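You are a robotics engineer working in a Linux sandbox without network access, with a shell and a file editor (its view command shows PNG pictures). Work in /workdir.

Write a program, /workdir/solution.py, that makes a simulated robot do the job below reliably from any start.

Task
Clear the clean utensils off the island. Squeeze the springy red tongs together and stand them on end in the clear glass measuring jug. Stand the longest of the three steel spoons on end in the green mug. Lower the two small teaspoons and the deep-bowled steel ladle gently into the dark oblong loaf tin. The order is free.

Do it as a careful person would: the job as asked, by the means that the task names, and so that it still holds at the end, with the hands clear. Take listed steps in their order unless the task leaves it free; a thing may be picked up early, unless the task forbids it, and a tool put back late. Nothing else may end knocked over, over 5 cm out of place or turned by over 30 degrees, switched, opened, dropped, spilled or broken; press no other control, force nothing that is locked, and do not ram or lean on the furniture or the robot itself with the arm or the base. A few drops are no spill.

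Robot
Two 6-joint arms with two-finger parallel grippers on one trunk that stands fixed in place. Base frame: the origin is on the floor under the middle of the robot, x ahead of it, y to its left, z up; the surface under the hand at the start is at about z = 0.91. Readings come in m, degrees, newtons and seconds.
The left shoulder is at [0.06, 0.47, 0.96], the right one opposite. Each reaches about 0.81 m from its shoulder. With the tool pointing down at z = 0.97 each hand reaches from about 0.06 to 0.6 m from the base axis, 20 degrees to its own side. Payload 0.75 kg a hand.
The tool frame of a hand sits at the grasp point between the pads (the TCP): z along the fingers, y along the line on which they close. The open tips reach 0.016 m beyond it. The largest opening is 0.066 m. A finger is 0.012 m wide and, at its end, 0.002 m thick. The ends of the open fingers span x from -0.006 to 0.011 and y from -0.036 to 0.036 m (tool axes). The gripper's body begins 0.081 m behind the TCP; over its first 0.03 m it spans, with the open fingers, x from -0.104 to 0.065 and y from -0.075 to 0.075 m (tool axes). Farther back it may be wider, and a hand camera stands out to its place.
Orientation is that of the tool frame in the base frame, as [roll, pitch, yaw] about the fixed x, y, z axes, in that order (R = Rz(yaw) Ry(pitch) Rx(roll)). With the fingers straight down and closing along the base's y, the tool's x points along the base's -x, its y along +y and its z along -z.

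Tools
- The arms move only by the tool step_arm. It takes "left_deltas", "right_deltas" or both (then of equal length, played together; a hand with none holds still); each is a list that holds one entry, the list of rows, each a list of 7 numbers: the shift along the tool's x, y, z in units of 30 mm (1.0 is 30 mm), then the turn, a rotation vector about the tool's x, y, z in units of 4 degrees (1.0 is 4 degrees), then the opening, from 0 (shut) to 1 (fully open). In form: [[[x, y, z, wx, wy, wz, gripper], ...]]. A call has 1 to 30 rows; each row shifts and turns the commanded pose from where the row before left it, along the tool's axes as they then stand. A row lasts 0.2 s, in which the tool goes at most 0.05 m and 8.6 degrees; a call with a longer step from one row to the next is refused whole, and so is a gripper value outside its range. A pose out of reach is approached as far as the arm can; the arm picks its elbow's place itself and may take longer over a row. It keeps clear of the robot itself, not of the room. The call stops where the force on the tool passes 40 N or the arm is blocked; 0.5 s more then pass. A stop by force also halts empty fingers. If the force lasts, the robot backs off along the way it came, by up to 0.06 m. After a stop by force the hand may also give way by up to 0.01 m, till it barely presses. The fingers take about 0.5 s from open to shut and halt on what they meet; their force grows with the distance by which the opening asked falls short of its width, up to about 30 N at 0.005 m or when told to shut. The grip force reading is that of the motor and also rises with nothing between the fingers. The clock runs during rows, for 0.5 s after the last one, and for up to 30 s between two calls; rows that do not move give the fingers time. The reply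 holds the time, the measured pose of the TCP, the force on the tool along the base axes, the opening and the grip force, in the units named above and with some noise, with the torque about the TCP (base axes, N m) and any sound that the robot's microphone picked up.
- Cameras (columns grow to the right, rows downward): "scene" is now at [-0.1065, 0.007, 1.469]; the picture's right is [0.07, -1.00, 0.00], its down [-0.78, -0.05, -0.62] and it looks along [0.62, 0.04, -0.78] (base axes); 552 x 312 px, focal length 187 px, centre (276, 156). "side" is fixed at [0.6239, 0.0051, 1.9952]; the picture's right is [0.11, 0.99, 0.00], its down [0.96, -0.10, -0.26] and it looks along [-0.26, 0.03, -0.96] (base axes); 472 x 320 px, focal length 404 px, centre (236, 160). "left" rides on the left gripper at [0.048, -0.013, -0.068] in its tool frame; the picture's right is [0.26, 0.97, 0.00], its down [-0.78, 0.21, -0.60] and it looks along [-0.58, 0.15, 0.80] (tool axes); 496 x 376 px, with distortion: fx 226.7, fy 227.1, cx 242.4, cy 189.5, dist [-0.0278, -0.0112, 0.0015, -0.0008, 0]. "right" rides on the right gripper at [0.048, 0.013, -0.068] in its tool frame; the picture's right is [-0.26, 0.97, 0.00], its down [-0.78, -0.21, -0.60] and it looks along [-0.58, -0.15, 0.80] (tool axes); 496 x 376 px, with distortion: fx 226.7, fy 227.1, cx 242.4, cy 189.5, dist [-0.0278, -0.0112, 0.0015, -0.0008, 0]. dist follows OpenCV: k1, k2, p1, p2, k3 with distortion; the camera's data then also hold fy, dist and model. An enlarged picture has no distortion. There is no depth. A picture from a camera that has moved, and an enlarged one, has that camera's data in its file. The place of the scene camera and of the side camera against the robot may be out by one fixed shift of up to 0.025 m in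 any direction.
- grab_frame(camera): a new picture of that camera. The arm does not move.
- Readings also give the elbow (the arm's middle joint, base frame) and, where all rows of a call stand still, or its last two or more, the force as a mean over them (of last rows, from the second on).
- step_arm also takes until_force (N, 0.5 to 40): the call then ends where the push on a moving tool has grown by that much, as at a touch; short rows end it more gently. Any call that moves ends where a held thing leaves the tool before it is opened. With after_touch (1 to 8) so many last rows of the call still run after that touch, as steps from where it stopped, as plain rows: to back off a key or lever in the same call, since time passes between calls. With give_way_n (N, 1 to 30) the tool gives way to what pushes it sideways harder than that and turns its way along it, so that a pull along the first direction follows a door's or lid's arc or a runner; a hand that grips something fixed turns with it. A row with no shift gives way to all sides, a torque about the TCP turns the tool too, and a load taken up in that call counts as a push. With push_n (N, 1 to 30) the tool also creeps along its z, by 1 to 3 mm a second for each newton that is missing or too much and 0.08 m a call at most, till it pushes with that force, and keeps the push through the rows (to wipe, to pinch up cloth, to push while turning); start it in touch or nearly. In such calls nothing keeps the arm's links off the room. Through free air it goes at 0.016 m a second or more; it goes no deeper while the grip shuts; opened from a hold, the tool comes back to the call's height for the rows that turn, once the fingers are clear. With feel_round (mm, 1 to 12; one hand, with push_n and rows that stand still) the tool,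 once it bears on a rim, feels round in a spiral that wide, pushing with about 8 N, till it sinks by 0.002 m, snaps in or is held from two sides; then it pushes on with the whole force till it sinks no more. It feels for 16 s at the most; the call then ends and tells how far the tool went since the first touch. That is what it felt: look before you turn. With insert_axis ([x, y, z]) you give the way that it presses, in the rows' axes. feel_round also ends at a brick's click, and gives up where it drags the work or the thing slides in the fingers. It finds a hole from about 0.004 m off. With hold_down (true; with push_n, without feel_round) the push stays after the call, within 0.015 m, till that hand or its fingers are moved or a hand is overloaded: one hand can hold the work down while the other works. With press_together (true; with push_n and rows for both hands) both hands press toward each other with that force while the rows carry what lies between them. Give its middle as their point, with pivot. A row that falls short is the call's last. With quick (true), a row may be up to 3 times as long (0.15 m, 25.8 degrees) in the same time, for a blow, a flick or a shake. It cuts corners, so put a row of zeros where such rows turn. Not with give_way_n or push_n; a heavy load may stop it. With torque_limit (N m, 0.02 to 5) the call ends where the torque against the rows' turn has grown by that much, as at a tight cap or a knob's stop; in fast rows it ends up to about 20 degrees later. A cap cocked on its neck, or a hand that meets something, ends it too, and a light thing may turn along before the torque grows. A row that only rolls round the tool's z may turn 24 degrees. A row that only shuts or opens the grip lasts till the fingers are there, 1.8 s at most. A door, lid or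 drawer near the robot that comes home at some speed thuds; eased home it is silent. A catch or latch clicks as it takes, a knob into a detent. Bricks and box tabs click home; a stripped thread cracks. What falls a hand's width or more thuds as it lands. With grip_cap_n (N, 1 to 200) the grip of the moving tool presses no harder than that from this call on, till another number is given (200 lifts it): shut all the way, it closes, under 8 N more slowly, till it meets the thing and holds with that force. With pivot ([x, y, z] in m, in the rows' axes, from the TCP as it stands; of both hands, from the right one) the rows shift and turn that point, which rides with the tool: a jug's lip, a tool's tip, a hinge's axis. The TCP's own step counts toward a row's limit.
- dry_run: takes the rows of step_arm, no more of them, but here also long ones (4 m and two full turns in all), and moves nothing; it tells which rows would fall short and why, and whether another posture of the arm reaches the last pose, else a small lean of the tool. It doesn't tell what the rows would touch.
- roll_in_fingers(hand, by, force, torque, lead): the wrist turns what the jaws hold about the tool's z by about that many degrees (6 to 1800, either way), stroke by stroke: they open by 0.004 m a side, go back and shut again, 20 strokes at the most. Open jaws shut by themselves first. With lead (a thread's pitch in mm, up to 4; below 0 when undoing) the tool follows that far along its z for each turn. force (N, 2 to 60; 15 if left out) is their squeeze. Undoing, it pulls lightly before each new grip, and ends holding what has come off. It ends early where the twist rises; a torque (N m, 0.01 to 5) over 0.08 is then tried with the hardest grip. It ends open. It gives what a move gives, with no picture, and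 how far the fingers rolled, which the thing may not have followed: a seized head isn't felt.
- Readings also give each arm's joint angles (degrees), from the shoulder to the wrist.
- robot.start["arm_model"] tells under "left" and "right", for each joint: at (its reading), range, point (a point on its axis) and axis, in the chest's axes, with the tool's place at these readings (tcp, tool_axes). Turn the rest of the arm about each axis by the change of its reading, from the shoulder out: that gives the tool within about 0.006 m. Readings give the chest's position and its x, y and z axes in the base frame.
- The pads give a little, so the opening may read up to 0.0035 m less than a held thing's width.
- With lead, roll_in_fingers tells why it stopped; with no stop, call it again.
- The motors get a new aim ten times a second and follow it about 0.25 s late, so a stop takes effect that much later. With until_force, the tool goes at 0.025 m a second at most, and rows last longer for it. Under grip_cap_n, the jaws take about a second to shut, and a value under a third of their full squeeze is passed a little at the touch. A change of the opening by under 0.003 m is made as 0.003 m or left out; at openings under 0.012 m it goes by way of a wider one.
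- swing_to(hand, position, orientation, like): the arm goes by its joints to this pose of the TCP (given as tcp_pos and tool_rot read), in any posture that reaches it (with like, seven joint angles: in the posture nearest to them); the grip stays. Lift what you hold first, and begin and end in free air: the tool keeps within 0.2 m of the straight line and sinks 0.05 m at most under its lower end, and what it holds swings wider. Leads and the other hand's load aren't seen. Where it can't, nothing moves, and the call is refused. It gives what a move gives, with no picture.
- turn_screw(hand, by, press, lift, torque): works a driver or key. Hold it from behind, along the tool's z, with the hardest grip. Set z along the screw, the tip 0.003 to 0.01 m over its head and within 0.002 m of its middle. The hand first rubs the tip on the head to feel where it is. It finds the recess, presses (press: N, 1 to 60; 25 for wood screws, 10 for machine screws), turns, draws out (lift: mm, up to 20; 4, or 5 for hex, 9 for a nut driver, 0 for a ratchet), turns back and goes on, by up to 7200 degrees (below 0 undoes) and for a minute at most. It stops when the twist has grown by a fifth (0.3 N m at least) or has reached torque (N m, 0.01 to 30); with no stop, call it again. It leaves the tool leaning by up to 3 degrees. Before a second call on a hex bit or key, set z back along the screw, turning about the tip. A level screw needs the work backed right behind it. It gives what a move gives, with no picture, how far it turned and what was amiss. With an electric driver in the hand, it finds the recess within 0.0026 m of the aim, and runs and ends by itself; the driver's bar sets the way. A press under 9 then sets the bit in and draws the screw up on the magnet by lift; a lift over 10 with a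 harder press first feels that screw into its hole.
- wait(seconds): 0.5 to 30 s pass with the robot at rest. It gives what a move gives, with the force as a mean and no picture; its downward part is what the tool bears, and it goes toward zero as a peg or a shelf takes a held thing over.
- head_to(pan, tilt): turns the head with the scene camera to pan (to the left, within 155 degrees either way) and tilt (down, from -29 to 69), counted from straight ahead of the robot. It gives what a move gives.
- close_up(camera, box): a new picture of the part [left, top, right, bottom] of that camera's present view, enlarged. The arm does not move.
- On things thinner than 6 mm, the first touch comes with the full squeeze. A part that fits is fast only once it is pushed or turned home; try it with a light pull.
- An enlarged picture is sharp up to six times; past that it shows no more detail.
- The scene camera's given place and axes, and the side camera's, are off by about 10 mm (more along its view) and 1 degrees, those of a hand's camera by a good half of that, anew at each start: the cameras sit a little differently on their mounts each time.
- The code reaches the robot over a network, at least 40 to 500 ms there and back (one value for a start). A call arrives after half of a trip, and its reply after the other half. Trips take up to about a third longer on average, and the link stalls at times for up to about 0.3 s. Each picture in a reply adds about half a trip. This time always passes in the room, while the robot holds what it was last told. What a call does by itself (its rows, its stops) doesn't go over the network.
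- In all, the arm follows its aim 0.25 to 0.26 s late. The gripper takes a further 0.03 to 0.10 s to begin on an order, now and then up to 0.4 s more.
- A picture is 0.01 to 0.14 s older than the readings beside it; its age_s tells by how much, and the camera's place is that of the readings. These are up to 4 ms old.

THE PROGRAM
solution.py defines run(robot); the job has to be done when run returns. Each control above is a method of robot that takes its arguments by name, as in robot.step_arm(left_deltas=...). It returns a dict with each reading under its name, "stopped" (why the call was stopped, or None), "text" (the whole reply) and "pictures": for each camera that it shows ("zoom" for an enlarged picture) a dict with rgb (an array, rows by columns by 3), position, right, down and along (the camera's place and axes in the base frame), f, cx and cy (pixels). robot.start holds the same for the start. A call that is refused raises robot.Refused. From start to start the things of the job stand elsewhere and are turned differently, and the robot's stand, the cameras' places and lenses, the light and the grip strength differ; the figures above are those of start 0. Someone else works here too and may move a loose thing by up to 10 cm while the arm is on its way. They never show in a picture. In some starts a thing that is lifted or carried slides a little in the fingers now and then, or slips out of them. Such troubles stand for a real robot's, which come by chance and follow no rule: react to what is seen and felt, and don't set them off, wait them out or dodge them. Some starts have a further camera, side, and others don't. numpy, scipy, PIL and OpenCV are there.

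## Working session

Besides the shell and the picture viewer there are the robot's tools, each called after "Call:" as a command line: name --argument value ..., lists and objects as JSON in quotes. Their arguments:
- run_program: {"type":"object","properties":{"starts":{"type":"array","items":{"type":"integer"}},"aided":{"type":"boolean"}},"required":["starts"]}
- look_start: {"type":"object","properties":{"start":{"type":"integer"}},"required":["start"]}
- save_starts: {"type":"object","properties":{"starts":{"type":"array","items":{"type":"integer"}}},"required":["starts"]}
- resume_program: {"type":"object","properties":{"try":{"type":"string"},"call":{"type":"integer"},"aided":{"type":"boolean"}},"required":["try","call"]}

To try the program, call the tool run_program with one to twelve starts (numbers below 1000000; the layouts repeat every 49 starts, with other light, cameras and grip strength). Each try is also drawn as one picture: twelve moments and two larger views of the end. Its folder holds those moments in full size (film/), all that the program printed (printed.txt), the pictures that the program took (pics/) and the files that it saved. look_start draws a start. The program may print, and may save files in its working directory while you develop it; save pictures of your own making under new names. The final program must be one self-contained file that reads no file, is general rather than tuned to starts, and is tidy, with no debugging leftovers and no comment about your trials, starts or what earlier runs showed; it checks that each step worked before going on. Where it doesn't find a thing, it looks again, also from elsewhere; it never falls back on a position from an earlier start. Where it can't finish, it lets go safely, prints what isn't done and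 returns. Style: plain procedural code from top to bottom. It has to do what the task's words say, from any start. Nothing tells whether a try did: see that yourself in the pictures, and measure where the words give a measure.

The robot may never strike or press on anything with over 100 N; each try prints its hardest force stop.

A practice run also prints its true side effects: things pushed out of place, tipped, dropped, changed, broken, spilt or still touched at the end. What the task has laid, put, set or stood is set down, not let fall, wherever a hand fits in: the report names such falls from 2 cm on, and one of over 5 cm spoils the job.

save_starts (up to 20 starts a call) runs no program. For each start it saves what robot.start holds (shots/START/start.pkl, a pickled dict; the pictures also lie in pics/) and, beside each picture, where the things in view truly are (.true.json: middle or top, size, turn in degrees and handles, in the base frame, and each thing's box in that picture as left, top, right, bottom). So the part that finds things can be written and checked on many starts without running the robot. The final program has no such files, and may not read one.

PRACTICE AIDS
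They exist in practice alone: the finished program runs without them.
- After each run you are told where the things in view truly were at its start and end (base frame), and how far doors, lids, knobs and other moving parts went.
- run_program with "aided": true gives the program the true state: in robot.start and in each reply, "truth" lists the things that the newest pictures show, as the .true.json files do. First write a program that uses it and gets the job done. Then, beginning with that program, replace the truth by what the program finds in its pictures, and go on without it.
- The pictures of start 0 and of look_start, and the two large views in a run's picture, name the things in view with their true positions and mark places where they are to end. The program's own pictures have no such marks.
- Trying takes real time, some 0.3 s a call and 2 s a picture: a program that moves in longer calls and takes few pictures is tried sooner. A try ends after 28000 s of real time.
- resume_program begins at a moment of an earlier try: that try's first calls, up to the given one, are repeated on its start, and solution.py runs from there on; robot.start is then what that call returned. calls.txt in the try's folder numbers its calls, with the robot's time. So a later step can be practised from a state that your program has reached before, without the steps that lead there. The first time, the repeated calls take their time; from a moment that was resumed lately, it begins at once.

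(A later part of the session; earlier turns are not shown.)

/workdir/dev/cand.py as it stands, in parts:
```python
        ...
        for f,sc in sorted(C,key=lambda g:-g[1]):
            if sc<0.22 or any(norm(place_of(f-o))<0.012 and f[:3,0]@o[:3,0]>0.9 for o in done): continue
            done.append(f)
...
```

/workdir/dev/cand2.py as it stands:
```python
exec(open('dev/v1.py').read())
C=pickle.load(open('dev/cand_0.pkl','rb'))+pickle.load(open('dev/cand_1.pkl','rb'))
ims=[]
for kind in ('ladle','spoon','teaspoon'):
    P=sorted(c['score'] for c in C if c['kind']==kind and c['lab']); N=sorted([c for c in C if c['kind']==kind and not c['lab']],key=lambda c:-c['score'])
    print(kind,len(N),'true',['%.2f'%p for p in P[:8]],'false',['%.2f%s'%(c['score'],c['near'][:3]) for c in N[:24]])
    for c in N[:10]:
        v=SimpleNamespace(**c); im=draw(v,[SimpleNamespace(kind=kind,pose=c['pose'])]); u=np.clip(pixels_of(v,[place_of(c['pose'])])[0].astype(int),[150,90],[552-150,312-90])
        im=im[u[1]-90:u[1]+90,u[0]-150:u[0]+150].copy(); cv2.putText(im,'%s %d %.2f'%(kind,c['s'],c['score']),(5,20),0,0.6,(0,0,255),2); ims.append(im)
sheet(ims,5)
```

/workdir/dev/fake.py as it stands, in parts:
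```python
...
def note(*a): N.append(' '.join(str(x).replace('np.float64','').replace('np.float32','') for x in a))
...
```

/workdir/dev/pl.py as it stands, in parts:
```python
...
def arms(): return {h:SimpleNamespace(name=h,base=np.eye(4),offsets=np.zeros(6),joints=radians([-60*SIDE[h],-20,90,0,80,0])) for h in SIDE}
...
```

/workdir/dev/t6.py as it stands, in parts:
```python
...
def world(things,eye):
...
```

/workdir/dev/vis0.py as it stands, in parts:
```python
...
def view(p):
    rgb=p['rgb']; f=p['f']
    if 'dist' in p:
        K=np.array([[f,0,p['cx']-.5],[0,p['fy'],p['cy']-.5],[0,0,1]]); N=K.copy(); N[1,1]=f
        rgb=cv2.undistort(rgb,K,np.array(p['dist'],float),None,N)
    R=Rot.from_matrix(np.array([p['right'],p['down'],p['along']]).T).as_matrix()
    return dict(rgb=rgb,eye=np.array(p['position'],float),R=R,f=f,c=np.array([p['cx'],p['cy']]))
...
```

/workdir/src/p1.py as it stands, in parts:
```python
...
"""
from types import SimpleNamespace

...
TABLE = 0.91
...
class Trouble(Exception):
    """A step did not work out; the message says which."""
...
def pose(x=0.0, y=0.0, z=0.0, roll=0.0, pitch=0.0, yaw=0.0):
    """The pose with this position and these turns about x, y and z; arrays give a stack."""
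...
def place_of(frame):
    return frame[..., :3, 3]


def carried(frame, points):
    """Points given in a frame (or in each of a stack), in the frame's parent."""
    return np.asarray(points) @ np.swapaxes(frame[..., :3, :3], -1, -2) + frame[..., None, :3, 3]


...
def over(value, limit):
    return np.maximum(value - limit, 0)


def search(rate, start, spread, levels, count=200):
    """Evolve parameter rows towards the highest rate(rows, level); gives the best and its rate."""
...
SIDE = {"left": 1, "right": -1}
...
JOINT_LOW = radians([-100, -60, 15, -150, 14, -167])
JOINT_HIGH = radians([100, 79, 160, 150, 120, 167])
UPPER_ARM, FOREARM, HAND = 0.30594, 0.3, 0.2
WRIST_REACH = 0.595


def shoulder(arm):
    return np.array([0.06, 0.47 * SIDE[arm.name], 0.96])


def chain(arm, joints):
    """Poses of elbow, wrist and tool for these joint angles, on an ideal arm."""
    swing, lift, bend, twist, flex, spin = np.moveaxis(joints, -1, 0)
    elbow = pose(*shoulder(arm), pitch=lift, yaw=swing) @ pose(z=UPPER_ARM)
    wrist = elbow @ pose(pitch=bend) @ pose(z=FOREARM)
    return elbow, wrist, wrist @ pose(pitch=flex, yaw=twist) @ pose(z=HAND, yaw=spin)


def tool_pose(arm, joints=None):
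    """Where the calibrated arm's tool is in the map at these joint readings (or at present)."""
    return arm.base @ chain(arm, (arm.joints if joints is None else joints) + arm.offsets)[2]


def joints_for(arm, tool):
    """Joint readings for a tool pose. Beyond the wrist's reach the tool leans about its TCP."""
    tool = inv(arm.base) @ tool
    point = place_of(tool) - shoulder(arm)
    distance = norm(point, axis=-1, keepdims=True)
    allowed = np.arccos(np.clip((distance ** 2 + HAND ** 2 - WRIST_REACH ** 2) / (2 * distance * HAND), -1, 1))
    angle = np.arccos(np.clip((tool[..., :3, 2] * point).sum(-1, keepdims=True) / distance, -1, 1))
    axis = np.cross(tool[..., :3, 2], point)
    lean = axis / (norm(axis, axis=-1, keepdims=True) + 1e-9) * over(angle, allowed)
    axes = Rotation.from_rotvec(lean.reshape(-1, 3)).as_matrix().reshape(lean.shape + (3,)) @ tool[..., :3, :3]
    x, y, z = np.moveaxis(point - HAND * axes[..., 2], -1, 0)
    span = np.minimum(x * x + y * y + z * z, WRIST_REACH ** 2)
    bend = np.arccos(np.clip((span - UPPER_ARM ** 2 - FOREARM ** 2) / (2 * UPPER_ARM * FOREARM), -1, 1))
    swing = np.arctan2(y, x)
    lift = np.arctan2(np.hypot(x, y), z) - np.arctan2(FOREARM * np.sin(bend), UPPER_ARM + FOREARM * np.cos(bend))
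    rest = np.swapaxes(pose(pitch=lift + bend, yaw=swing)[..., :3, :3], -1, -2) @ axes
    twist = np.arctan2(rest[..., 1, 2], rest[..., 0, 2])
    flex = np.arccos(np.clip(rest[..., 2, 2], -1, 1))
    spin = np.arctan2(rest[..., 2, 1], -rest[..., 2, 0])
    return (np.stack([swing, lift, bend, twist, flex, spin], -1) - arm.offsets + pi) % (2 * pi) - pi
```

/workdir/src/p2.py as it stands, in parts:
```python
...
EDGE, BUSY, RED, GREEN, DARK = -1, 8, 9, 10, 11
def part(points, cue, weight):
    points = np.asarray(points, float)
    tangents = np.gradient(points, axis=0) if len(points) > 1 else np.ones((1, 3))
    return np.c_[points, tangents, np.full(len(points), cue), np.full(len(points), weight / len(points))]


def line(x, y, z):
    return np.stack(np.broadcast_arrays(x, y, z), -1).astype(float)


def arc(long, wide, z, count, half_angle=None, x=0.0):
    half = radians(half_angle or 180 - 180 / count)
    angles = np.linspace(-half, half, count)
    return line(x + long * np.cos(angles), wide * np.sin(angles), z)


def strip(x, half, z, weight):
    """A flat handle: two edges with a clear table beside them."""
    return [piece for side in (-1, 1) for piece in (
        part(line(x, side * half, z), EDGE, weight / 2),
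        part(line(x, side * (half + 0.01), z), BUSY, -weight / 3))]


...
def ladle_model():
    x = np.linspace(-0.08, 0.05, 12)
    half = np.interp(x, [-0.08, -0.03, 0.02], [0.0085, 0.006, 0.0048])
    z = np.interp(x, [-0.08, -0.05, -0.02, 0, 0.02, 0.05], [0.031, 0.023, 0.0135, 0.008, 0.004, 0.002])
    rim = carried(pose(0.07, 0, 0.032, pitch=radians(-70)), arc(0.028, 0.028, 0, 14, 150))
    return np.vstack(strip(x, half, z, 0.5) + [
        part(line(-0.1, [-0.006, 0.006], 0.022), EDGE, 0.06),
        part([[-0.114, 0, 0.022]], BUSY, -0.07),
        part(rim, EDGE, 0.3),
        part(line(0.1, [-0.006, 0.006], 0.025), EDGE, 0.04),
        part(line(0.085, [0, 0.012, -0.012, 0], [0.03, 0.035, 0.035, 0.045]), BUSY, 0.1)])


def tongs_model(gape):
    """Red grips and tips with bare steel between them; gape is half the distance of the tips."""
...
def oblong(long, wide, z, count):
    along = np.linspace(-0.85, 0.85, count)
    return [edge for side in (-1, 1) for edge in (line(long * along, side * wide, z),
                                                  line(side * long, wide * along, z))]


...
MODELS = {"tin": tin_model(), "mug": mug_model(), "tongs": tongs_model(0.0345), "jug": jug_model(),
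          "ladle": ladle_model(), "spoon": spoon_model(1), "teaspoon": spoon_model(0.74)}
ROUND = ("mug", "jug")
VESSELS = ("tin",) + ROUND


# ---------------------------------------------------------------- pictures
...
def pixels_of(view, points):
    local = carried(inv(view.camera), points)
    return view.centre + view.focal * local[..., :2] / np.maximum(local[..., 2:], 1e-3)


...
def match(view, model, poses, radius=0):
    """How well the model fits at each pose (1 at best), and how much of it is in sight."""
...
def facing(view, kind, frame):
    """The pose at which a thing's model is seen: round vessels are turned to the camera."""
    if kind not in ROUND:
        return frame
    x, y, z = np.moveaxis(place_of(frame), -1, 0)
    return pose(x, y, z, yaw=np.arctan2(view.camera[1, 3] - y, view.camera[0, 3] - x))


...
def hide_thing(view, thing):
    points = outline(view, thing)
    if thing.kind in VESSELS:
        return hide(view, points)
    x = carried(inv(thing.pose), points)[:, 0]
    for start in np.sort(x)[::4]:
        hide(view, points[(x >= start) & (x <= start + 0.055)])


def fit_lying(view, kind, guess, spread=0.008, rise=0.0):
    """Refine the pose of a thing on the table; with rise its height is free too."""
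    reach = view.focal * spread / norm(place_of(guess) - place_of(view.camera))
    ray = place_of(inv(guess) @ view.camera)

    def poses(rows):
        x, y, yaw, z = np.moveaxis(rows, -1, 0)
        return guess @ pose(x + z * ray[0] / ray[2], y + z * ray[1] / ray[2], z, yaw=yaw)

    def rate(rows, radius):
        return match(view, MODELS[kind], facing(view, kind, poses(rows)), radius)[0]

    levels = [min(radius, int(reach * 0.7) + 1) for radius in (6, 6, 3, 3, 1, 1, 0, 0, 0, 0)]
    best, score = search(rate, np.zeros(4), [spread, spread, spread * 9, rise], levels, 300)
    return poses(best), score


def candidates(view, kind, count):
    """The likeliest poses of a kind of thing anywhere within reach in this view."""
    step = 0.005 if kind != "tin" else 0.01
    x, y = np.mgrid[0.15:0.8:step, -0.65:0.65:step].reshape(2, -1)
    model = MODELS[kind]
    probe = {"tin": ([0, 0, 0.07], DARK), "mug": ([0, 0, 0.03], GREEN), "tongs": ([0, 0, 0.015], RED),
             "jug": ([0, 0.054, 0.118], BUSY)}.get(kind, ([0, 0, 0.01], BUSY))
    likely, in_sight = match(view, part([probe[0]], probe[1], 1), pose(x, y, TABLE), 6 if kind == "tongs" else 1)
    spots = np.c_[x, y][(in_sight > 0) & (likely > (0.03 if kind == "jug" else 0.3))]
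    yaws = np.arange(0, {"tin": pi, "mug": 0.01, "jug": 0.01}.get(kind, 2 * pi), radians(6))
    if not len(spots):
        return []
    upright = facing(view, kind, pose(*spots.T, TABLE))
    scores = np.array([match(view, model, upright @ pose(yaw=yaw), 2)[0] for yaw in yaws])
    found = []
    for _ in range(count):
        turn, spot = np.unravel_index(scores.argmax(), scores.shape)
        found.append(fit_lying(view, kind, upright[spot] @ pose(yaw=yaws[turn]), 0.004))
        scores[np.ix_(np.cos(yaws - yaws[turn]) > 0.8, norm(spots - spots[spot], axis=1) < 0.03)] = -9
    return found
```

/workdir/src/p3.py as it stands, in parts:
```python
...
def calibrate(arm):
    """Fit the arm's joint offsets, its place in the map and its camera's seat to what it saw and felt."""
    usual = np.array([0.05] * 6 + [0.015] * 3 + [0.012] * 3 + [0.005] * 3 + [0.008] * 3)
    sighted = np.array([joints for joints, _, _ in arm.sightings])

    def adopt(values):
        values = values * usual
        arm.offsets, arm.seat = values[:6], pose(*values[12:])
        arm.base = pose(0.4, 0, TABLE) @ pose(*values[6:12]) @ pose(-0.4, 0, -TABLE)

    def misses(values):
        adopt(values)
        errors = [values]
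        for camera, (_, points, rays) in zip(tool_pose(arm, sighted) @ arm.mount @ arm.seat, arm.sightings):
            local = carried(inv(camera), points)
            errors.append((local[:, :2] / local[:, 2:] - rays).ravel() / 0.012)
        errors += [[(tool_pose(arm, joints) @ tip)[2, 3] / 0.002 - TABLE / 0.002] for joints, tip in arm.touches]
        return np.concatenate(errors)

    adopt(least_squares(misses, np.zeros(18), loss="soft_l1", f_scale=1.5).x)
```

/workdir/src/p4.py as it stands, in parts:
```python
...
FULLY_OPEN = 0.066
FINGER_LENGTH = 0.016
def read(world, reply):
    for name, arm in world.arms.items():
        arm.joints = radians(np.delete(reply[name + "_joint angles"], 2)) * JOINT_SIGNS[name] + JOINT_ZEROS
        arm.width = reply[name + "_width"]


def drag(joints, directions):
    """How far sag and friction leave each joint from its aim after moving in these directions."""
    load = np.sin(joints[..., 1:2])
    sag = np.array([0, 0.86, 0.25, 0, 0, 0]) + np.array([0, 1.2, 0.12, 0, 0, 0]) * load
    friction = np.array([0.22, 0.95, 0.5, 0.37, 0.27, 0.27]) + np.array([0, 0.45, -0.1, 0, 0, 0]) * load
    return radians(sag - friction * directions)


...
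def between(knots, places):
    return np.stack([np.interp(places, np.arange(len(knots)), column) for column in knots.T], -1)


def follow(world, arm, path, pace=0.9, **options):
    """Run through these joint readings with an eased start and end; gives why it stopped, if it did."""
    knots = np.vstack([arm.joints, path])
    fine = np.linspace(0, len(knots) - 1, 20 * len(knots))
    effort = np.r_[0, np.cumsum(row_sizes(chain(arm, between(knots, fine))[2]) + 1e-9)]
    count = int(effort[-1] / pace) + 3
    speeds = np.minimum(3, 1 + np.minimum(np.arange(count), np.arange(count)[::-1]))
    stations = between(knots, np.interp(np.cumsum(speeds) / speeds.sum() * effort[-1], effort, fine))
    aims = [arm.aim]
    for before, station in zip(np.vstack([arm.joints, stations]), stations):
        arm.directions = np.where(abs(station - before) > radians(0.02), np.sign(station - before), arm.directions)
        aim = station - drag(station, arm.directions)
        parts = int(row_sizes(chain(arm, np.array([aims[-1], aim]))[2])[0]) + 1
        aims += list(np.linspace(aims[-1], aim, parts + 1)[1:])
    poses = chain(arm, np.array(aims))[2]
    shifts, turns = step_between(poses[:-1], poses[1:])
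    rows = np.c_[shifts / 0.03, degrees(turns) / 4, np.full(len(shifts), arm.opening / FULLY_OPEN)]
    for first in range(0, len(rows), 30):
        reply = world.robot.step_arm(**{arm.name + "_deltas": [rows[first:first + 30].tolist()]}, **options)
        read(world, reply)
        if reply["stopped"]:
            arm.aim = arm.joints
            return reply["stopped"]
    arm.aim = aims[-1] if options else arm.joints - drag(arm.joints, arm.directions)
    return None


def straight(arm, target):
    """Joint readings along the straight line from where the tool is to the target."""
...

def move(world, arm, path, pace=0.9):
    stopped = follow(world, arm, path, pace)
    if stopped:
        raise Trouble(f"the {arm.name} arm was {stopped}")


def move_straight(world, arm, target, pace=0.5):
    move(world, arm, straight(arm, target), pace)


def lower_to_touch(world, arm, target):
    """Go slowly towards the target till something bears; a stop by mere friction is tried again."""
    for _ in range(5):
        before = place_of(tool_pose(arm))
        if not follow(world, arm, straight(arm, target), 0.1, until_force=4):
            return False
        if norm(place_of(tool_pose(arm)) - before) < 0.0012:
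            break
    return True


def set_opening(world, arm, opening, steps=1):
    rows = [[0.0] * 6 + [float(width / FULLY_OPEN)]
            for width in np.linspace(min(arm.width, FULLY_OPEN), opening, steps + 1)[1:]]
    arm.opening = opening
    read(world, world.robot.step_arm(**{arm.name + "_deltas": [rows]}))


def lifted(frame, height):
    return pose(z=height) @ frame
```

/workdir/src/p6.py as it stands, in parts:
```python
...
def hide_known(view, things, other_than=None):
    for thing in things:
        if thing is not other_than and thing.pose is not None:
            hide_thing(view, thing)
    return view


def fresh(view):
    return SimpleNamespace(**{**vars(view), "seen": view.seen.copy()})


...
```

```bash
cd /workdir && export OMP_NUM_THREADS=1 OPENBLAS_NUM_THREADS=1; python - <<'E'
import re
s=open('src/p2.py').read()
s=s.replace('''    return np.vstack(strip(x, half, z, 0.5) + [
        part(line(-0.1, [-0.006, 0.006], 0.022), EDGE, 0.06),
        part([[-0.114, 0, 0.022]], BUSY, -0.07),
        part(rim, EDGE, 0.3),
        part(line(0.1, [-0.006, 0.006], 0.025), EDGE, 0.04),
        part(line(0.085, [0, 0.012, -0.012, 0], [0.03, 0.035, 0.035, 0.045]), BUSY, 0.1)])
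''','''    hook = carried(pose(-0.087, 0, 0.0165, roll=pi / 2), arc(0.0125, 0.0125, 0, 10))
    return np.vstack(strip(x, half, z, 0.46) + [
        part(hook, BUSY, 0.14),
        part(line(-0.116, [-0.01, 0.01], 0.018), BUSY, -0.07),
        part(rim, EDGE, 0.3),
        part(line(0.085, [0, 0.012, -0.012, 0], [0.03, 0.035, 0.035, 0.045]), BUSY, 0.1),
        part(arc(0.05, 0.05, 0.025, 7, 90, 0.075), BUSY, -0.12)])
''')
s=s.replace('''def candidates(''','''def likeness(view, kind, frame):
    """The model's match; a steel thing also needs the end of its handle and a bowl that shines."""
    score = match(view, MODELS[kind], facing(view, kind, frame))[0]
    if kind not in STEEL:
        return score
    points = MODELS[kind][MODELS[kind][:, 7] > 0, :3]
    end, end_seen = match(view, part(points[points[:, 0] < 0.8 * points[:, 0].min()], BUSY, 1), frame)
    corners = pixels_of(view, carried(frame, points[points[:, 0] > 0.55 * points[:, 0].max()]))
    bowl = cv2.fillConvexPoly(np.zeros_like(view.seen), cv2.convexHull(corners.astype(np.int32)), 1)
    grey, shine = view.rgb.min(2), 0.6
    if (bowl * view.seen).sum() > 0.6 * bowl.sum() + 10:
        table = np.percentile(grey[cv2.dilate(bowl, np.ones((25, 25))) > bowl], 80) + 1
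        dull, bright = np.percentile(grey[bowl * view.seen > 0], [10, 99]) / table
        shine = np.clip(min(bright - 1, 0.75 - dull) / 0.25, 0, 1)
    return score * np.clip(0.2 + (end + 0.25 * (1 - end_seen)) / 0.7, 0, 1) * (0.55 + 0.45 * shine)


def candidates(''')
s=s.replace('''VESSELS = ("tin",) + ROUND
''','''VESSELS = ("tin",) + ROUND
STEEL = ("ladle", "spoon", "teaspoon")
''')
s=s.replace('''    best, score = search(rate, np.zeros(4), [spread, spread, spread * 9, rise], levels, 300)
    return poses(best), score
''','''    frame = poses(search(rate, np.zeros(4), [spread, spread, spread * 9, rise], levels, 300)[0])
    return frame, likeness(view, kind, frame)
''')
open('src/p2.py','w').write(s)
E
sed -i 's/if sc<0.22 or/if sc<0.15 or/' dev/cand.py; (python dev/cand.py 0 & python dev/cand.py 1; wait); python dev/cand2.py
```

```text
ladle 88 true ['0.40', '0.40', '0.41', '0.42', '0.43', '0.43', '0.45', '0.45'] false ['0.32tea', '0.31lad', '0.30-', '0.30mug', '0.29lad', '0.26mug', '0.26spo', '0.26spo', '0.26-', '0.25-', '0.25tin', '0.24lad', '0.24tin', '0.24-', '0.24-', '0.24-', '0.24-', '0.23tea', '0.23lad', '0.23-', '0.23-', '0.23-', '0.22lad', '0.22-']
spoon 42 true ['0.35', '0.36', '0.40', '0.41', '0.42', '0.42', '0.43', '0.44'] false ['0.32lad', '0.29-', '0.28mug', '0.27lad', '0.27lad', '0.27lad', '0.27ton', '0.26lad', '0.26-', '0.25tea', '0.24-', '0.24-', '0.23ton', '0.22-', '0.21ton', '0.20-', '0.19lad', '0.19-', '0.19tin', '0.18-', '0.18-', '0.18-', '0.17-', '0.17-']
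teaspoon 54 true ['0.31', '0.36', '0.37', '0.38', '0.38', '0.39', '0.40', '0.41'] false ['0.33-', '0.33-', '0.31lad', '0.28spo', '0.27lad', '0.27-', '0.27spo', '0.26lad', '0.26-', '0.25ton', '0.24lad', '0.24-', '0.24spo', '0.23spo', '0.23spo', '0.22-', '0.22-', '0.21spo', '0.21spo', '0.20lad', '0.20spo', '0.20tin', '0.20tin', '0.19spo']
```

View /workdir/dev/m.png

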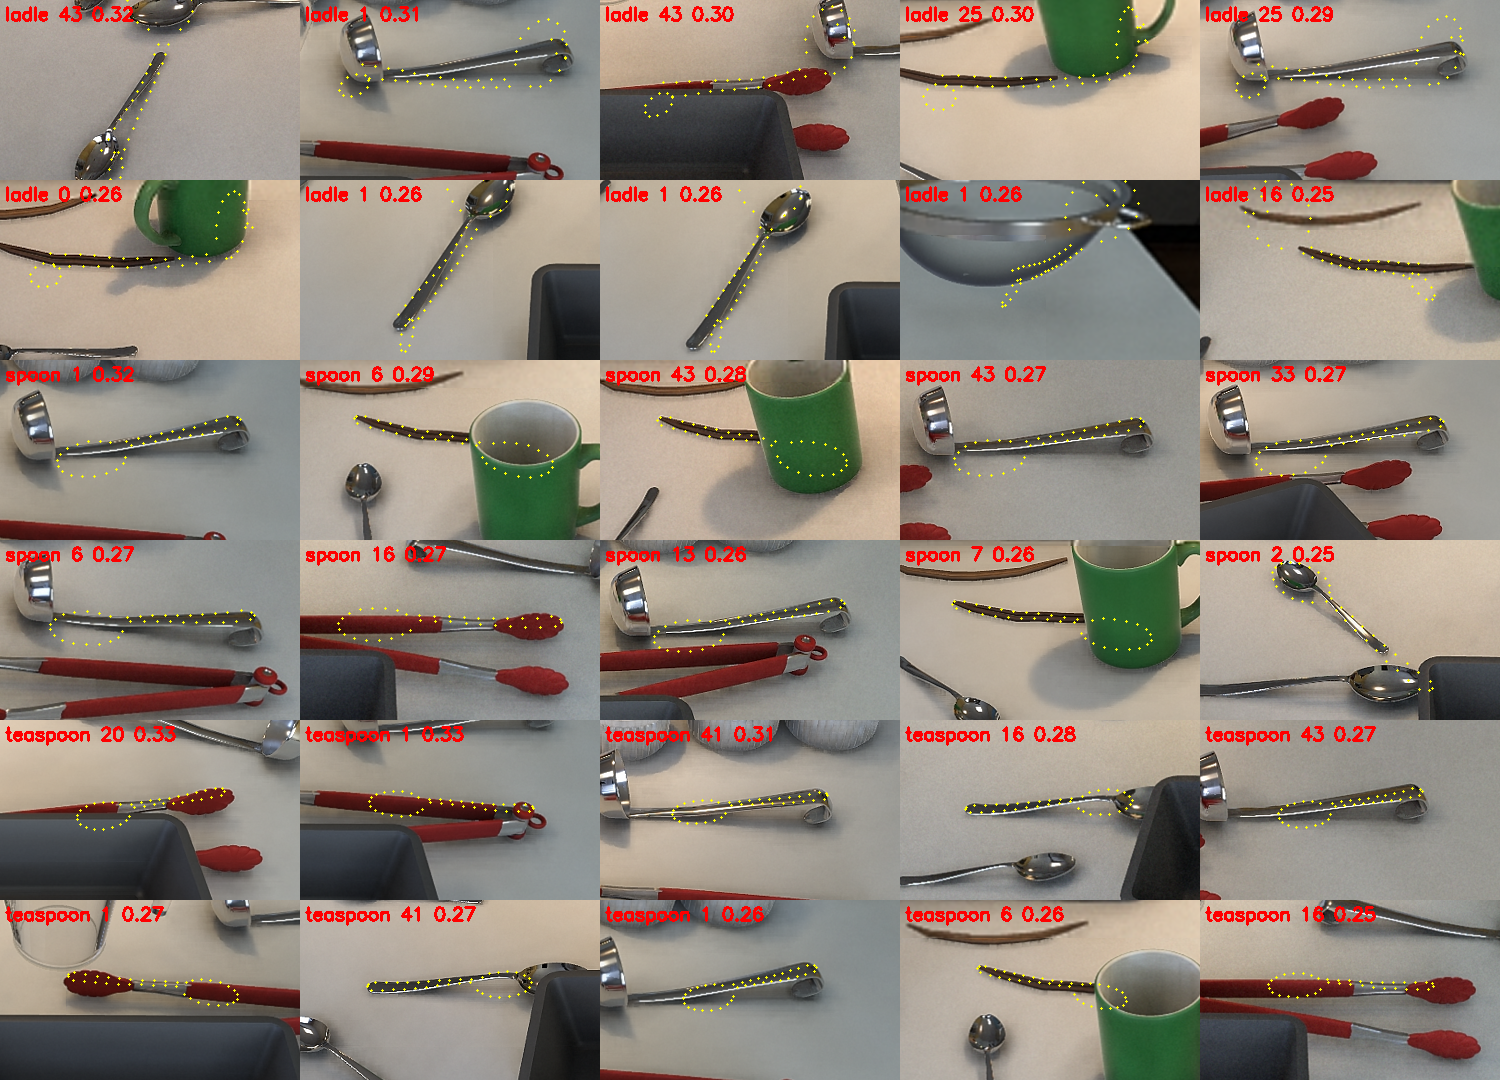

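```bash
cd /workdir && python - <<'E'
def sub(f,a,b):
    s=open(f).read(); assert s.count(a)==1,(f,a[:60],s.count(a)); open(f,'w').write(s.replace(a,b))
# ---- p1
sub('src/p1.py','''UPPER_ARM, FOREARM, HAND = 0.30594, 0.3, 0.2
WRIST_REACH = 0.595
''','''UPPER_ARM, FOREARM, HAND = 0.30594, 0.3, 0.2
''')
sub('src/p1.py','''    """Joint readings for a tool pose. Beyond the wrist's reach the tool leans about its TCP."""
''','''    """Joint readings for a tool pose. Far out the tool leans about its TCP to keep the elbow bent."""
''')
sub('src/p1.py','''    allowed = np.arccos(np.clip((distance ** 2 + HAND ** 2 - WRIST_REACH ** 2) / (2 * distance * HAND), -1, 1))
''','''    reach = np.clip(distance - 0.162, 0.58, 0.598)
    allowed = np.arccos(np.clip((distance ** 2 + HAND ** 2 - reach ** 2) / (2 * distance * HAND), -1, 1))
''')
sub('src/p1.py','WRIST_REACH ** 2)','reach[..., 0] ** 2)')
# ---- p2
sub('src/p2.py','''    x = carried(inv(thing.pose), points)[:, 0]
''','''    points = np.vstack([lifted(thing.pose, z)[:3, 3] - place_of(thing.pose) + points for z in (-0.005, 0.005)])
    x = carried(inv(thing.pose), points)[:, 0]
''')
sub('src/p2.py','''    points = np.vstack([lifted(thing.pose, z)[:3, 3] - place_of(thing.pose) + points for z in (-0.005, 0.005)])
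''','''    points = np.vstack([points + [0, 0, 0.005], points - [0, 0, 0.005]])
''')
sub('src/p2.py','for start in np.sort(x)[::4]:','for start in np.sort(x)[::8]:')
# ---- p3
sub('src/p3.py','''        errors += [[(tool_pose(arm, joints) @ tip)[2, 3] / 0.002 - TABLE / 0.002] for joints, tip in arm.touches]
''','')
sub('src/p3.py','to what it saw and felt.','to what it saw.')
# ---- p4
s=open('src/p4.py').read()
s=s.replace('def follow(world, arm, path, pace=0.9, **options):','def follow(world, arm, path, pace):')
s=s.replace('[rows[first:first + 30].tolist()]}, **options)','[rows[first:first + 30].tolist()]})')
s=s.replace('arm.aim = aims[-1] if options else arm.joints - drag(arm.joints, arm.directions)','arm.aim = arm.joints - drag(arm.joints, arm.directions)')
s=s[:s.index('def move(world')]+'''def move(world, arm, path, pace=0.9):
    """Follow a path to its end. On a nearly straight arm mere friction reads as a force stop."""
    knots = np.vstack([arm.joints, path])
    places = np.linspace(0, len(knots) - 1, 20 * len(knots))
    for _ in range(3):
        passed = places[norm(between(knots, places) - arm.joints, axis=1).argmin()]
        stopped = follow(world, arm, knots[min(int(passed) + 1, len(knots) - 1):], pace)
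        if not stopped:
            return
        if "force" not in stopped or arm.joints[2] > radians(42):
            break
    raise Trouble(f"the {arm.name} arm was {stopped}")


def move_straight(world, arm, target, pace=0.5):
    move(world, arm, straight(arm, target), pace)


def lower(world, arm, height):
    """Ease the TCP down to a height in short steps; gives what is left where something bears first."""
    stalls = 0
    for _ in range(10):
        start = tool_pose(arm)
        step = min(start[2, 3] - height, 0.007)
        if step < 0.001 or stalls > 0.008:
            break
        stopped = follow(world, arm, straight(arm, lifted(start, -step - 0.0007)), 0.1)
        if stopped and "force" not in stopped:
            raise Trouble(f"the {arm.name} arm was {stopped}")
        sunk = start[2, 3] - tool_pose(arm)[2, 3]
        stalls += 0.0007 + max(step, 0.003) - sunk if sunk < 0.5 * step else -stalls
        note("lower", round(step, 4), round(sunk, 4))  #DEV
    return tool_pose(arm)[2, 3] - height


def set_opening(world, arm, opening, steps=1):
    arm.opening = opening
    for _ in range(3):
        widths = np.linspace(np.clip(arm.width, 0, FULLY_OPEN), opening, steps + 1)[1:]
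        reply = world.robot.step_arm(**{arm.name + "_deltas": [[[0.0] * 6 + [width / FULLY_OPEN]
                                                                for width in widths.tolist()]]})
        read(world, reply)
        if not reply["stopped"]:
            return
        arm.aim = arm.joints


'''
open('src/p4.py','w').write(s)
sub('src/p1.py','''def carried(frame''','''def lifted(frame, height):
    return pose(z=height) @ frame


def carried(frame''')
E
cat > src/p5.py <<'E'
# ---------------------------------------------------------------- planning

TONGS_SHUT = tongs_model(0.006)
FLOOR = {"tin": 0.002, "mug": 0.007, "jug": 0.007}
RIM = {"tin": 0.07, "mug": 0.095, "jug": 0.119}
VESSEL_FOR = {"teaspoon": "tin", "ladle": "tin", "spoon": "mug", "tongs": "jug"}
END = {"teaspoon": 0.07, "ladle": 0.1, "spoon": 0.0945, "tongs": 0.138}
# A hold: the best place along the thing, how far from there is still good, the opening before the
# grip and after it, the most that the shut fingers may read, and the arm of the tongs that is
# taken alone (0 for the whole thing).
HOLDS = {"teaspoon": SimpleNamespace(along=-0.008, leeway=0.012, opening=0.032, release=0.018, width=0.012, leg=0),
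         "ladle": SimpleNamespace(along=-0.012, leeway=0.025, opening=0.038, release=0.024, width=0.021, leg=0),
         "spoon": SimpleNamespace(along=-0.025, leeway=0.01, opening=0.034, release=0.04, width=0.015, leg=0),
         "tongs": SimpleNamespace(along=-0.02, leeway=0.015, opening=0.06, release=0.066, width=0.024, leg=0)}
LEG_HOLDS = [SimpleNamespace(along=0.005, leeway=0.018, opening=0.026, release=0.022, width=0.014, leg=leg)
             for leg in (-1, 1)]


def held_model(kind):
    return TONGS_SHUT if kind == "tongs" else MODELS[kind]


def body_points(model):
    return model[model[:, 7] > 0, :3]


def finger_balls(opening):
    """Balls (x, y, z, radius) that fill the two wedge-shaped fingers, in the tool's axes."""
    balls = []
    for back in (0.004, 0.015, 0.028, 0.042, 0.056, 0.07):
        radius = min(0.0015 + 0.22 * back, 0.015)
        balls += [[0.0025 + edge * (0.007 + 0.243 * back - radius), side * (opening / 2 + radius),
                   FINGER_LENGTH - back, radius] for side in (-1, 1) for edge in (-1, 1)]
    return np.array(balls)


def body_balls(arm):
    rail = [[x, y, -0.096, 0.016] for x in (-0.015, 0.015) for y in (-0.06, -0.03, 0, 0.03, 0.06)]
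    return np.array(rail + [[0.054, -0.014 * SIDE[arm.name], -0.08, 0.018], [-0.055, 0, -0.112, 0.024],
                            [-0.09, 0, -0.118, 0.026], [0, 0, -0.14, 0.045], [0, 0, -HAND, 0.04]])


def obstacles(world, ignored=None):
    """Points on everything that is mapped."""
    clouds = [np.zeros((1, 3))]
    for thing in world.things:
        if thing is ignored or (thing.placed and VESSEL_FOR[thing.kind] == "tin"):
            continue
        if thing.kind == "tin":
            points = [edge for z in np.linspace(0.01, 0.07, 7)
                      for edge in oblong(0.107 + 0.16 * z, 0.047 + 0.16 * z, z, 25)] + oblong(0.125, 0.065, 0.07, 25)
        elif thing.kind in ROUND:
            foot, top = (0.037, 0.038) if thing.kind == "mug" else (0.039, 0.054)
            points = [arc(*[foot + (top - foot) * share] * 2, RIM[thing.kind] * share, 36)
                      for share in np.linspace(0, 1, 10)]
        else:
            points = [body_points(MODELS[thing.kind])]
        clouds.append(carried(thing.pose, np.vstack(points)))
    return cKDTree(np.vstack(clouds))


def gaps(arm, joints, cloud, balls):
    """For balls on the tool and along the forearm: the gap to the obstacles, and their undersides."""
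    _, wrist, tool = (arm.base @ frame for frame in chain(arm, joints + arm.offsets))
    centres = np.concatenate([carried(tool, balls[..., :3]), carried(wrist, line(0, 0, [-0.07, -0.14]))], -2)
    radii = np.r_[balls.reshape(-1, *balls.shape[-2:])[0, :, 3], 0.04, 0.04]
    distances = np.minimum(cloud.query(centres, distance_upper_bound=0.08)[0], 0.08)
    return distances - radii, centres - line(0, 0, radii)


def posture_cost(arm, tools, cloud, openings, margin, lean_costs):
    """Joint readings for stacks of tool poses (one stack a stage), and what speaks against them."""
    joints = joints_for(arm, tools)
    reached = tool_pose(arm, joints)
    body = body_balls(arm)
    gap, undersides = gaps(arm, joints, cloud, np.array([[np.vstack([finger_balls(width), body])] for width in openings]))
    lean = np.arccos(np.clip((reached[..., :3, 2] * tools[..., :3, 2]).sum(-1), -1, 1))
    cost = 3 * degrees(over(joints, JOINT_HIGH) + over(JOINT_LOW, joints)).sum(-1)
    cost += 3000 * norm(place_of(reached) - place_of(tools), axis=-1)
    cost += degrees(lean) * np.array(lean_costs)[:, None]
    cost += 3 * (over(margin, gap.min(-1)) / 0.01) ** 2 + 20 * over(margin / 2.5, gap.min(-1)) / 0.01
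    cost += (over(TABLE + 0.07, undersides[..., -len(body) - 2:, 2].min(-1)) / 0.015) ** 2
    return joints, cost.sum(0) + 0.2 * degrees(over(abs(np.diff(joints, axis=0)), 0.7)).sum((0, -1))


def grasp_pose(frame, hold, flip, rows):
    """Fingertips on the table astride the handle; rows hold the place along it and three tilts."""
    along, tilt, side, skew = np.moveaxis(rows, -1, 0)
    rise = hold.opening / 2 * abs(np.sin(side)) + 0.007 * abs(np.sin(tilt)) + 0.008 * np.cos(tilt)
    return (frame @ pose(along, hold.leg * (0.0197 + 0.104 * along), rise, side, tilt, skew + 0.104 * hold.leg)
            @ pose(roll=pi, yaw=flip * pi) @ pose(-0.0025, 0, 0.008 - FINGER_LENGTH))


def look_poses(frame, grasp, flip):
    """Where the hand camera sees the whole item, and where it takes its last look."""
    ahead = frame[:3, 0] * (-0.04 if flip else 0.05)
    return pose(*(ahead + [0, 0, 0.12])) @ grasp, lifted(grasp, 0.045)


def in_hand(tool, frame):
    """The item's pose in the tool's axes once the fingers have centred and aligned it."""
    seen = inv(tool) @ frame
    axis = seen[..., :3, 0]
    return pose(seen[..., 0, 3], 0, seen[..., 2, 3], pitch=np.arctan2(-axis[..., 2], axis[..., 0])) \
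        @ pose(roll=pi * (np.cross(axis, seen[..., :3, 2])[..., 1] > 0))


def pick_cost(arm, frame, hold, flip, rows, cloud):
    grasp = grasp_pose(frame, hold, flip, rows)
    stages = np.array([*look_poses(frame, grasp, flip), grasp, lifted(grasp, 0.11)])
    joints, cost = posture_cost(arm, stages, cloud, [FULLY_OPEN, hold.opening + 0.006, hold.opening, hold.width],
                                0.018, [0, 0, 1, 0])
    cost += (((rows - [hold.along, 0, 0, 0]) / [hold.leeway, *radians([16, 7, 4])]) ** 2).sum(-1)
    return joints[-1], cost + 5 * over(abs(rows[:, 0] - hold.along) / hold.leeway, 1.5)


def item_stages(vessel, kind, rows):
    """The item's poses above the vessel, half way in and at rest."""
    if vessel.kind == "tin":
        along, aside, tilt, side, turn = np.moveaxis(rows, -1, 0)
        rest = vessel.pose @ pose(along, aside, FLOOR["tin"], side, tilt) @ pose(yaw=turn)
        return np.array([lifted(rest, 0.095), lifted(rest, 0.045), rest])
    heading, lean, side = np.moveaxis(rows, -1, 0)
    upright = pose(roll=side) @ pose(roll=pi, pitch=pi / 2 + lean) @ pose(-END[kind], 0, -0.013)
    axis = pose(*place_of(vessel.pose), yaw=heading)
    back, rim = -0.014 if kind == "spoon" else -0.004, RIM[vessel.kind]
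    return np.array([axis @ pose(x, 0, z) @ upright
                     for x, z in ((-0.008, rim + 0.025), (-0.008, rim / 2), (back, FLOOR[vessel.kind]))])


def place_choices(world, arm, vessel, kind):
    """The ways to put an item in: for each the best figures and how far from them is still good."""
    if vessel.kind != "tin":
        heading = np.arctan2(*(place_of(vessel.pose) - shoulder(arm))[1::-1])
        return [(np.array([heading, radians(22 if kind == "spoon" else 15), 0]), radians([35, 4, 2.5]))]
    if kind == "ladle":
        return [(np.array([0, 0, 0, 0, turn]), np.r_[0.002, 0.004, radians([2.5, 7, 2])]) for turn in (0, pi)]
    taken = [(inv(vessel.pose) @ thing.pose)[1, 3] for thing in world.things
             if thing.placed and thing.kind == "teaspoon"]
    sides = [-np.sign(taken[0]) or 1] if taken else [-1, 1]
    return [(np.array([0, 0.02 * side, 0, 0, turn]), np.r_[0.014, 0.007, radians([5, 9, 5])])
            for turn in (0, pi) for side in sides]


def place_cost(arm, vessel, kind, grip, choice, rows, cloud):
    tools, hold = item_stages(vessel, kind, rows) @ inv(grip), HOLDS[kind]
    cost = (((rows - choice[0]) / choice[1]) ** 2).sum(-1)
    if vessel.kind == "tin":
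        joints, posture = posture_cost(arm, tools, cloud, [hold.release] * 3, 0.014, [0, 0.05, 2])
        return joints[0], cost + posture + 3000 * over(abs(rows[:, 0]) + END[kind], 0.1)
    tools = np.concatenate([tools, tools[-1:] @ pose(z=-0.07)])
    joints, posture = posture_cost(arm, tools, cloud, [hold.width] * 2 + [hold.release] * 2, 0.018, [2, 2, 2, 0])
    return joints[0], cost + posture + 0.1 * degrees(over(radians(24), joints[..., 4].min(0)))


def arms_reaching(world, *frames):
    return [arm for arm in world.arms.values() if all(norm(place_of(frame) - shoulder(arm)) < 0.82 for frame in frames)]


def plan_job(world, item, vessel):
    """Choose arm, grip and way of putting in, all together."""
    cloud, hold, plans = obstacles(world, item), HOLDS[item.kind], []
    for arm, flip in product(arms_reaching(world, item.pose, vessel.pose), (0, 1)):
        for choice in place_choices(world, arm, vessel, item.kind):
            def rate(rows, _):
                start, picking = pick_cost(arm, item.pose, hold, flip, rows[:, :4], cloud)
                grip = in_hand(grasp_pose(item.pose, hold, flip, rows[:, :4]), item.pose)
                end, placing = place_cost(arm, vessel, item.kind, grip, choice, rows[:, 4:], cloud)
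                return -(picking + placing + 0.3 * abs(end - start).max(-1) + 0.1 * abs(start - arm.joints).max(-1))

            spread = np.r_[hold.leeway, radians([20, 8, 5]), choice[1]]
            best, score = search(rate, np.r_[hold.along, 0, 0, 0, choice[0]], spread, range(14), 60)
            plans.append(SimpleNamespace(arm=arm, hold=hold, flip=flip, grasp=best[:4], choice=choice, cost=-score,
                                         picking=pick_cost(arm, item.pose, hold, flip, best[None, :4], cloud)[1][0]))
    return min(plans, key=lambda plan: plan.cost, default=SimpleNamespace(cost=np.inf, picking=np.inf))


def plan_placing(world, arm, item, vessel, grip, choice):
    """The item's poses above the vessel, half way in and at rest, when it is held like this."""
    cloud = obstacles(world, item)

    def rate(rows, _):
        return -(place_cost(arm, vessel, item.kind, grip, choice, rows, cloud)[1]
                 + 0.3 * abs(joints_for(arm, item_stages(vessel, item.kind, rows)[0] @ inv(grip)) - arm.joints).max(-1))

    best, score = search(rate, choice[0], choice[1], range(14), 80)
    return item_stages(vessel, item.kind, best), -score


def free_spot(world, item, vessel, views):
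    """The nearest bare place for an item where the arm that reaches its vessel has room to grip it."""
    x, y, yaw = np.mgrid[-0.2:0.21:0.01, -0.2:0.21:0.01, -0.8:0.81:0.2].reshape(3, -1)
    frames = pose(x, y) @ item.pose @ pose(yaw=yaw)
    cloud, points = obstacles(world, item), body_points(MODELS[item.kind])[::3]
    body, middle = carried(frames, points), place_of(frames @ pose(HOLDS[item.kind].along))
    home = min((shoulder(arm) for arm in world.arms.values()), key=lambda home: norm(home - place_of(vessel.pose)))
    front = min(thing.pose[0, 3] for thing in world.things if thing.kind in VESSELS)
    cost = np.hypot(x, y) + 0.04 * abs(yaw) + 10 * over(0.025, cloud.query(body, distance_upper_bound=0.03)[0].min(-1))
    cost += 5 * over(0.095, cloud.query(middle + [0, 0, 0.08], distance_upper_bound=0.1)[0])
    cost += 3 * over(abs(norm(middle - home, axis=1) - 0.45), 0.16) + 10 * over(front, body[..., 0].min(-1))
    patch = part(np.vstack([points * [1.1, 1, 0] + [0, side, 0] for side in (-0.025, 0, 0.025)]), BUSY, 1)
    clutter, in_sight = np.sum([match(hide_known(fresh(view), world.things), patch, frames, 1) for view in views], 0)
    return frames[np.argmin(cost + 2 * (clutter - 0.25 * (len(views) - in_sight)) / (in_sight + 0.1))]


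def plan_shift(world, item, spot):
    """Choose arm and grip for moving an item to a spot on the table; tongs may go by one of their arms."""
    cloud, plans = obstacles(world, item), []
    holds = LEG_HOLDS if item.kind == "tongs" else [SimpleNamespace(**{**vars(HOLDS[item.kind]), "leeway": 0.025})]
    for arm, hold, flip in product(arms_reaching(world, item.pose, spot), holds, (0, 1)):
        def rate(rows, _):
            (start, first), (end, second) = (pick_cost(arm, frame, hold, flip, rows, cloud) for frame in (item.pose, spot))
            return -(first + 0.5 * second + 0.3 * abs(end - start).max(-1) + 0.1 * abs(start - arm.joints).max(-1))

        best, score = search(rate, [hold.along, 0, 0, 0], np.r_[hold.leeway, radians([20, 8, 5])], range(12), 50)
        plans.append(SimpleNamespace(arm=arm, hold=hold, flip=flip, grasp=best, cost=-score))
    return min(plans, key=lambda plan: plan.cost, default=SimpleNamespace(cost=np.inf))


def travel(world, arm, goal, load=None, grip=None):
    """Cross to these joint readings on the lowest way that clears everything."""
    cloud = obstacles(world, load)
    balls = np.vstack([finger_balls(arm.opening), body_balls(arm)])
    if load:
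        points = carried(grip, body_points(held_model(load.kind))[::2])
        balls = np.vstack([balls, np.c_[points, np.full(len(points), 0.003)]])
    mapped = np.array([place_of(thing.pose) for thing in world.things] + [[0.4, 0, 0]])
    ends = np.array([arm.joints, np.clip(goal, JOINT_LOW - radians(6), JOINT_HIGH + radians(6))])
    ways = []
    for height in np.arange(0, 0.21, 0.02):
        raised = np.unwrap([ends, joints_for(arm, lifted(tool_pose(arm, ends), height))], axis=0)[1]
        raised = np.clip(raised, JOINT_LOW - radians(6), JOINT_HIGH + radians(6))
        knots = np.array([ends[0], 0.9 * raised[0] + 0.1 * raised[1], 0.1 * raised[0] + 0.9 * raised[1], ends[1]])
        gap, under = gaps(arm, between(knots, np.r_[0:1:5j, 1:2:25j, 2:3:5j]), cloud, balls)
        unmapped = (under[..., 0] > mapped[:, 0].max() + 0.08) | (abs(under[..., 1]) > abs(mapped[:, 1]).max() + 0.1)
        room = np.minimum(gap, under[..., 2] - TABLE - np.where(unmapped, 0.13, 0.06)).min(-1)
        wanted = np.minimum(0.03, np.interp(np.arange(35), [0, 5, 29, 34], [room[0], 0.03, 0.03, room[-1]]))
        ways.append((100 * over(wanted, room).max() + 3 * height, knots))
    move(world, arm, min(ways, key=lambda way: way[0])[1][1:], 0.75 if load else 0.95)


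E
sed -i 's/^from types import SimpleNamespace/from itertools import product\nfrom types import SimpleNamespace/' src/p1.py; cat dev/pl.py
```

```text
exec(open('dev/v1.py').read())
import json
def layout(s):
    S=pickle.load(open(f'shots/{s}/start.pkl','rb')); T=[]
    for f in glob.glob(f'shots/{s}/pics/*.true.json'):
        j=json.load(open(f)); T.append(j if isinstance(j,list) else j.get('things',j))
    T=truths(T)
    for t in T: t.placed=False
    return T
def arms(): return {h:SimpleNamespace(name=h,base=np.eye(4),offsets=np.zeros(6),joints=radians([-60*SIDE[h],-20,90,0,80,0])) for h in SIDE}
if __name__=='__main__':
  for s in eval(sys.argv[1]):
    w=SimpleNamespace(things=layout(s),arms=arms()); t0=time.time(); o=''
    for k in("teaspoon","teaspoon","ladle","spoon","tongs"):
        it=[t for t in w.things if t.kind==k and not t.placed]
        if not it or not [t for t in w.things if t.kind==HANDLING[k].vessel]: o+=' | none'; continue
        it=it[0]; v=[t for t in w.things if t.kind==HANDLING[k].vessel][0]; p=plan_job(w,it,v)
        if p is None: o+=' | NOPLAN'; it.placed=True; continue
        g=in_hand(grasp_pose(it,p.flip,p.grasp),it.pose); st,c=plan_placing(w,p.arm,it,v,g,p.choice); it.pose=st[2]; it.placed=True
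        o+=' | %s%d %5.1f/%4.1f %3.0f %3.0f %3.0f'%(p.arm.name[0],p.flip,p.cost,c,p.grasp[0]*1000,*degrees(p.grasp[1:3]))
    print('%2d %.0fs'%(s,time.time()-t0)+o,flush=True)
```

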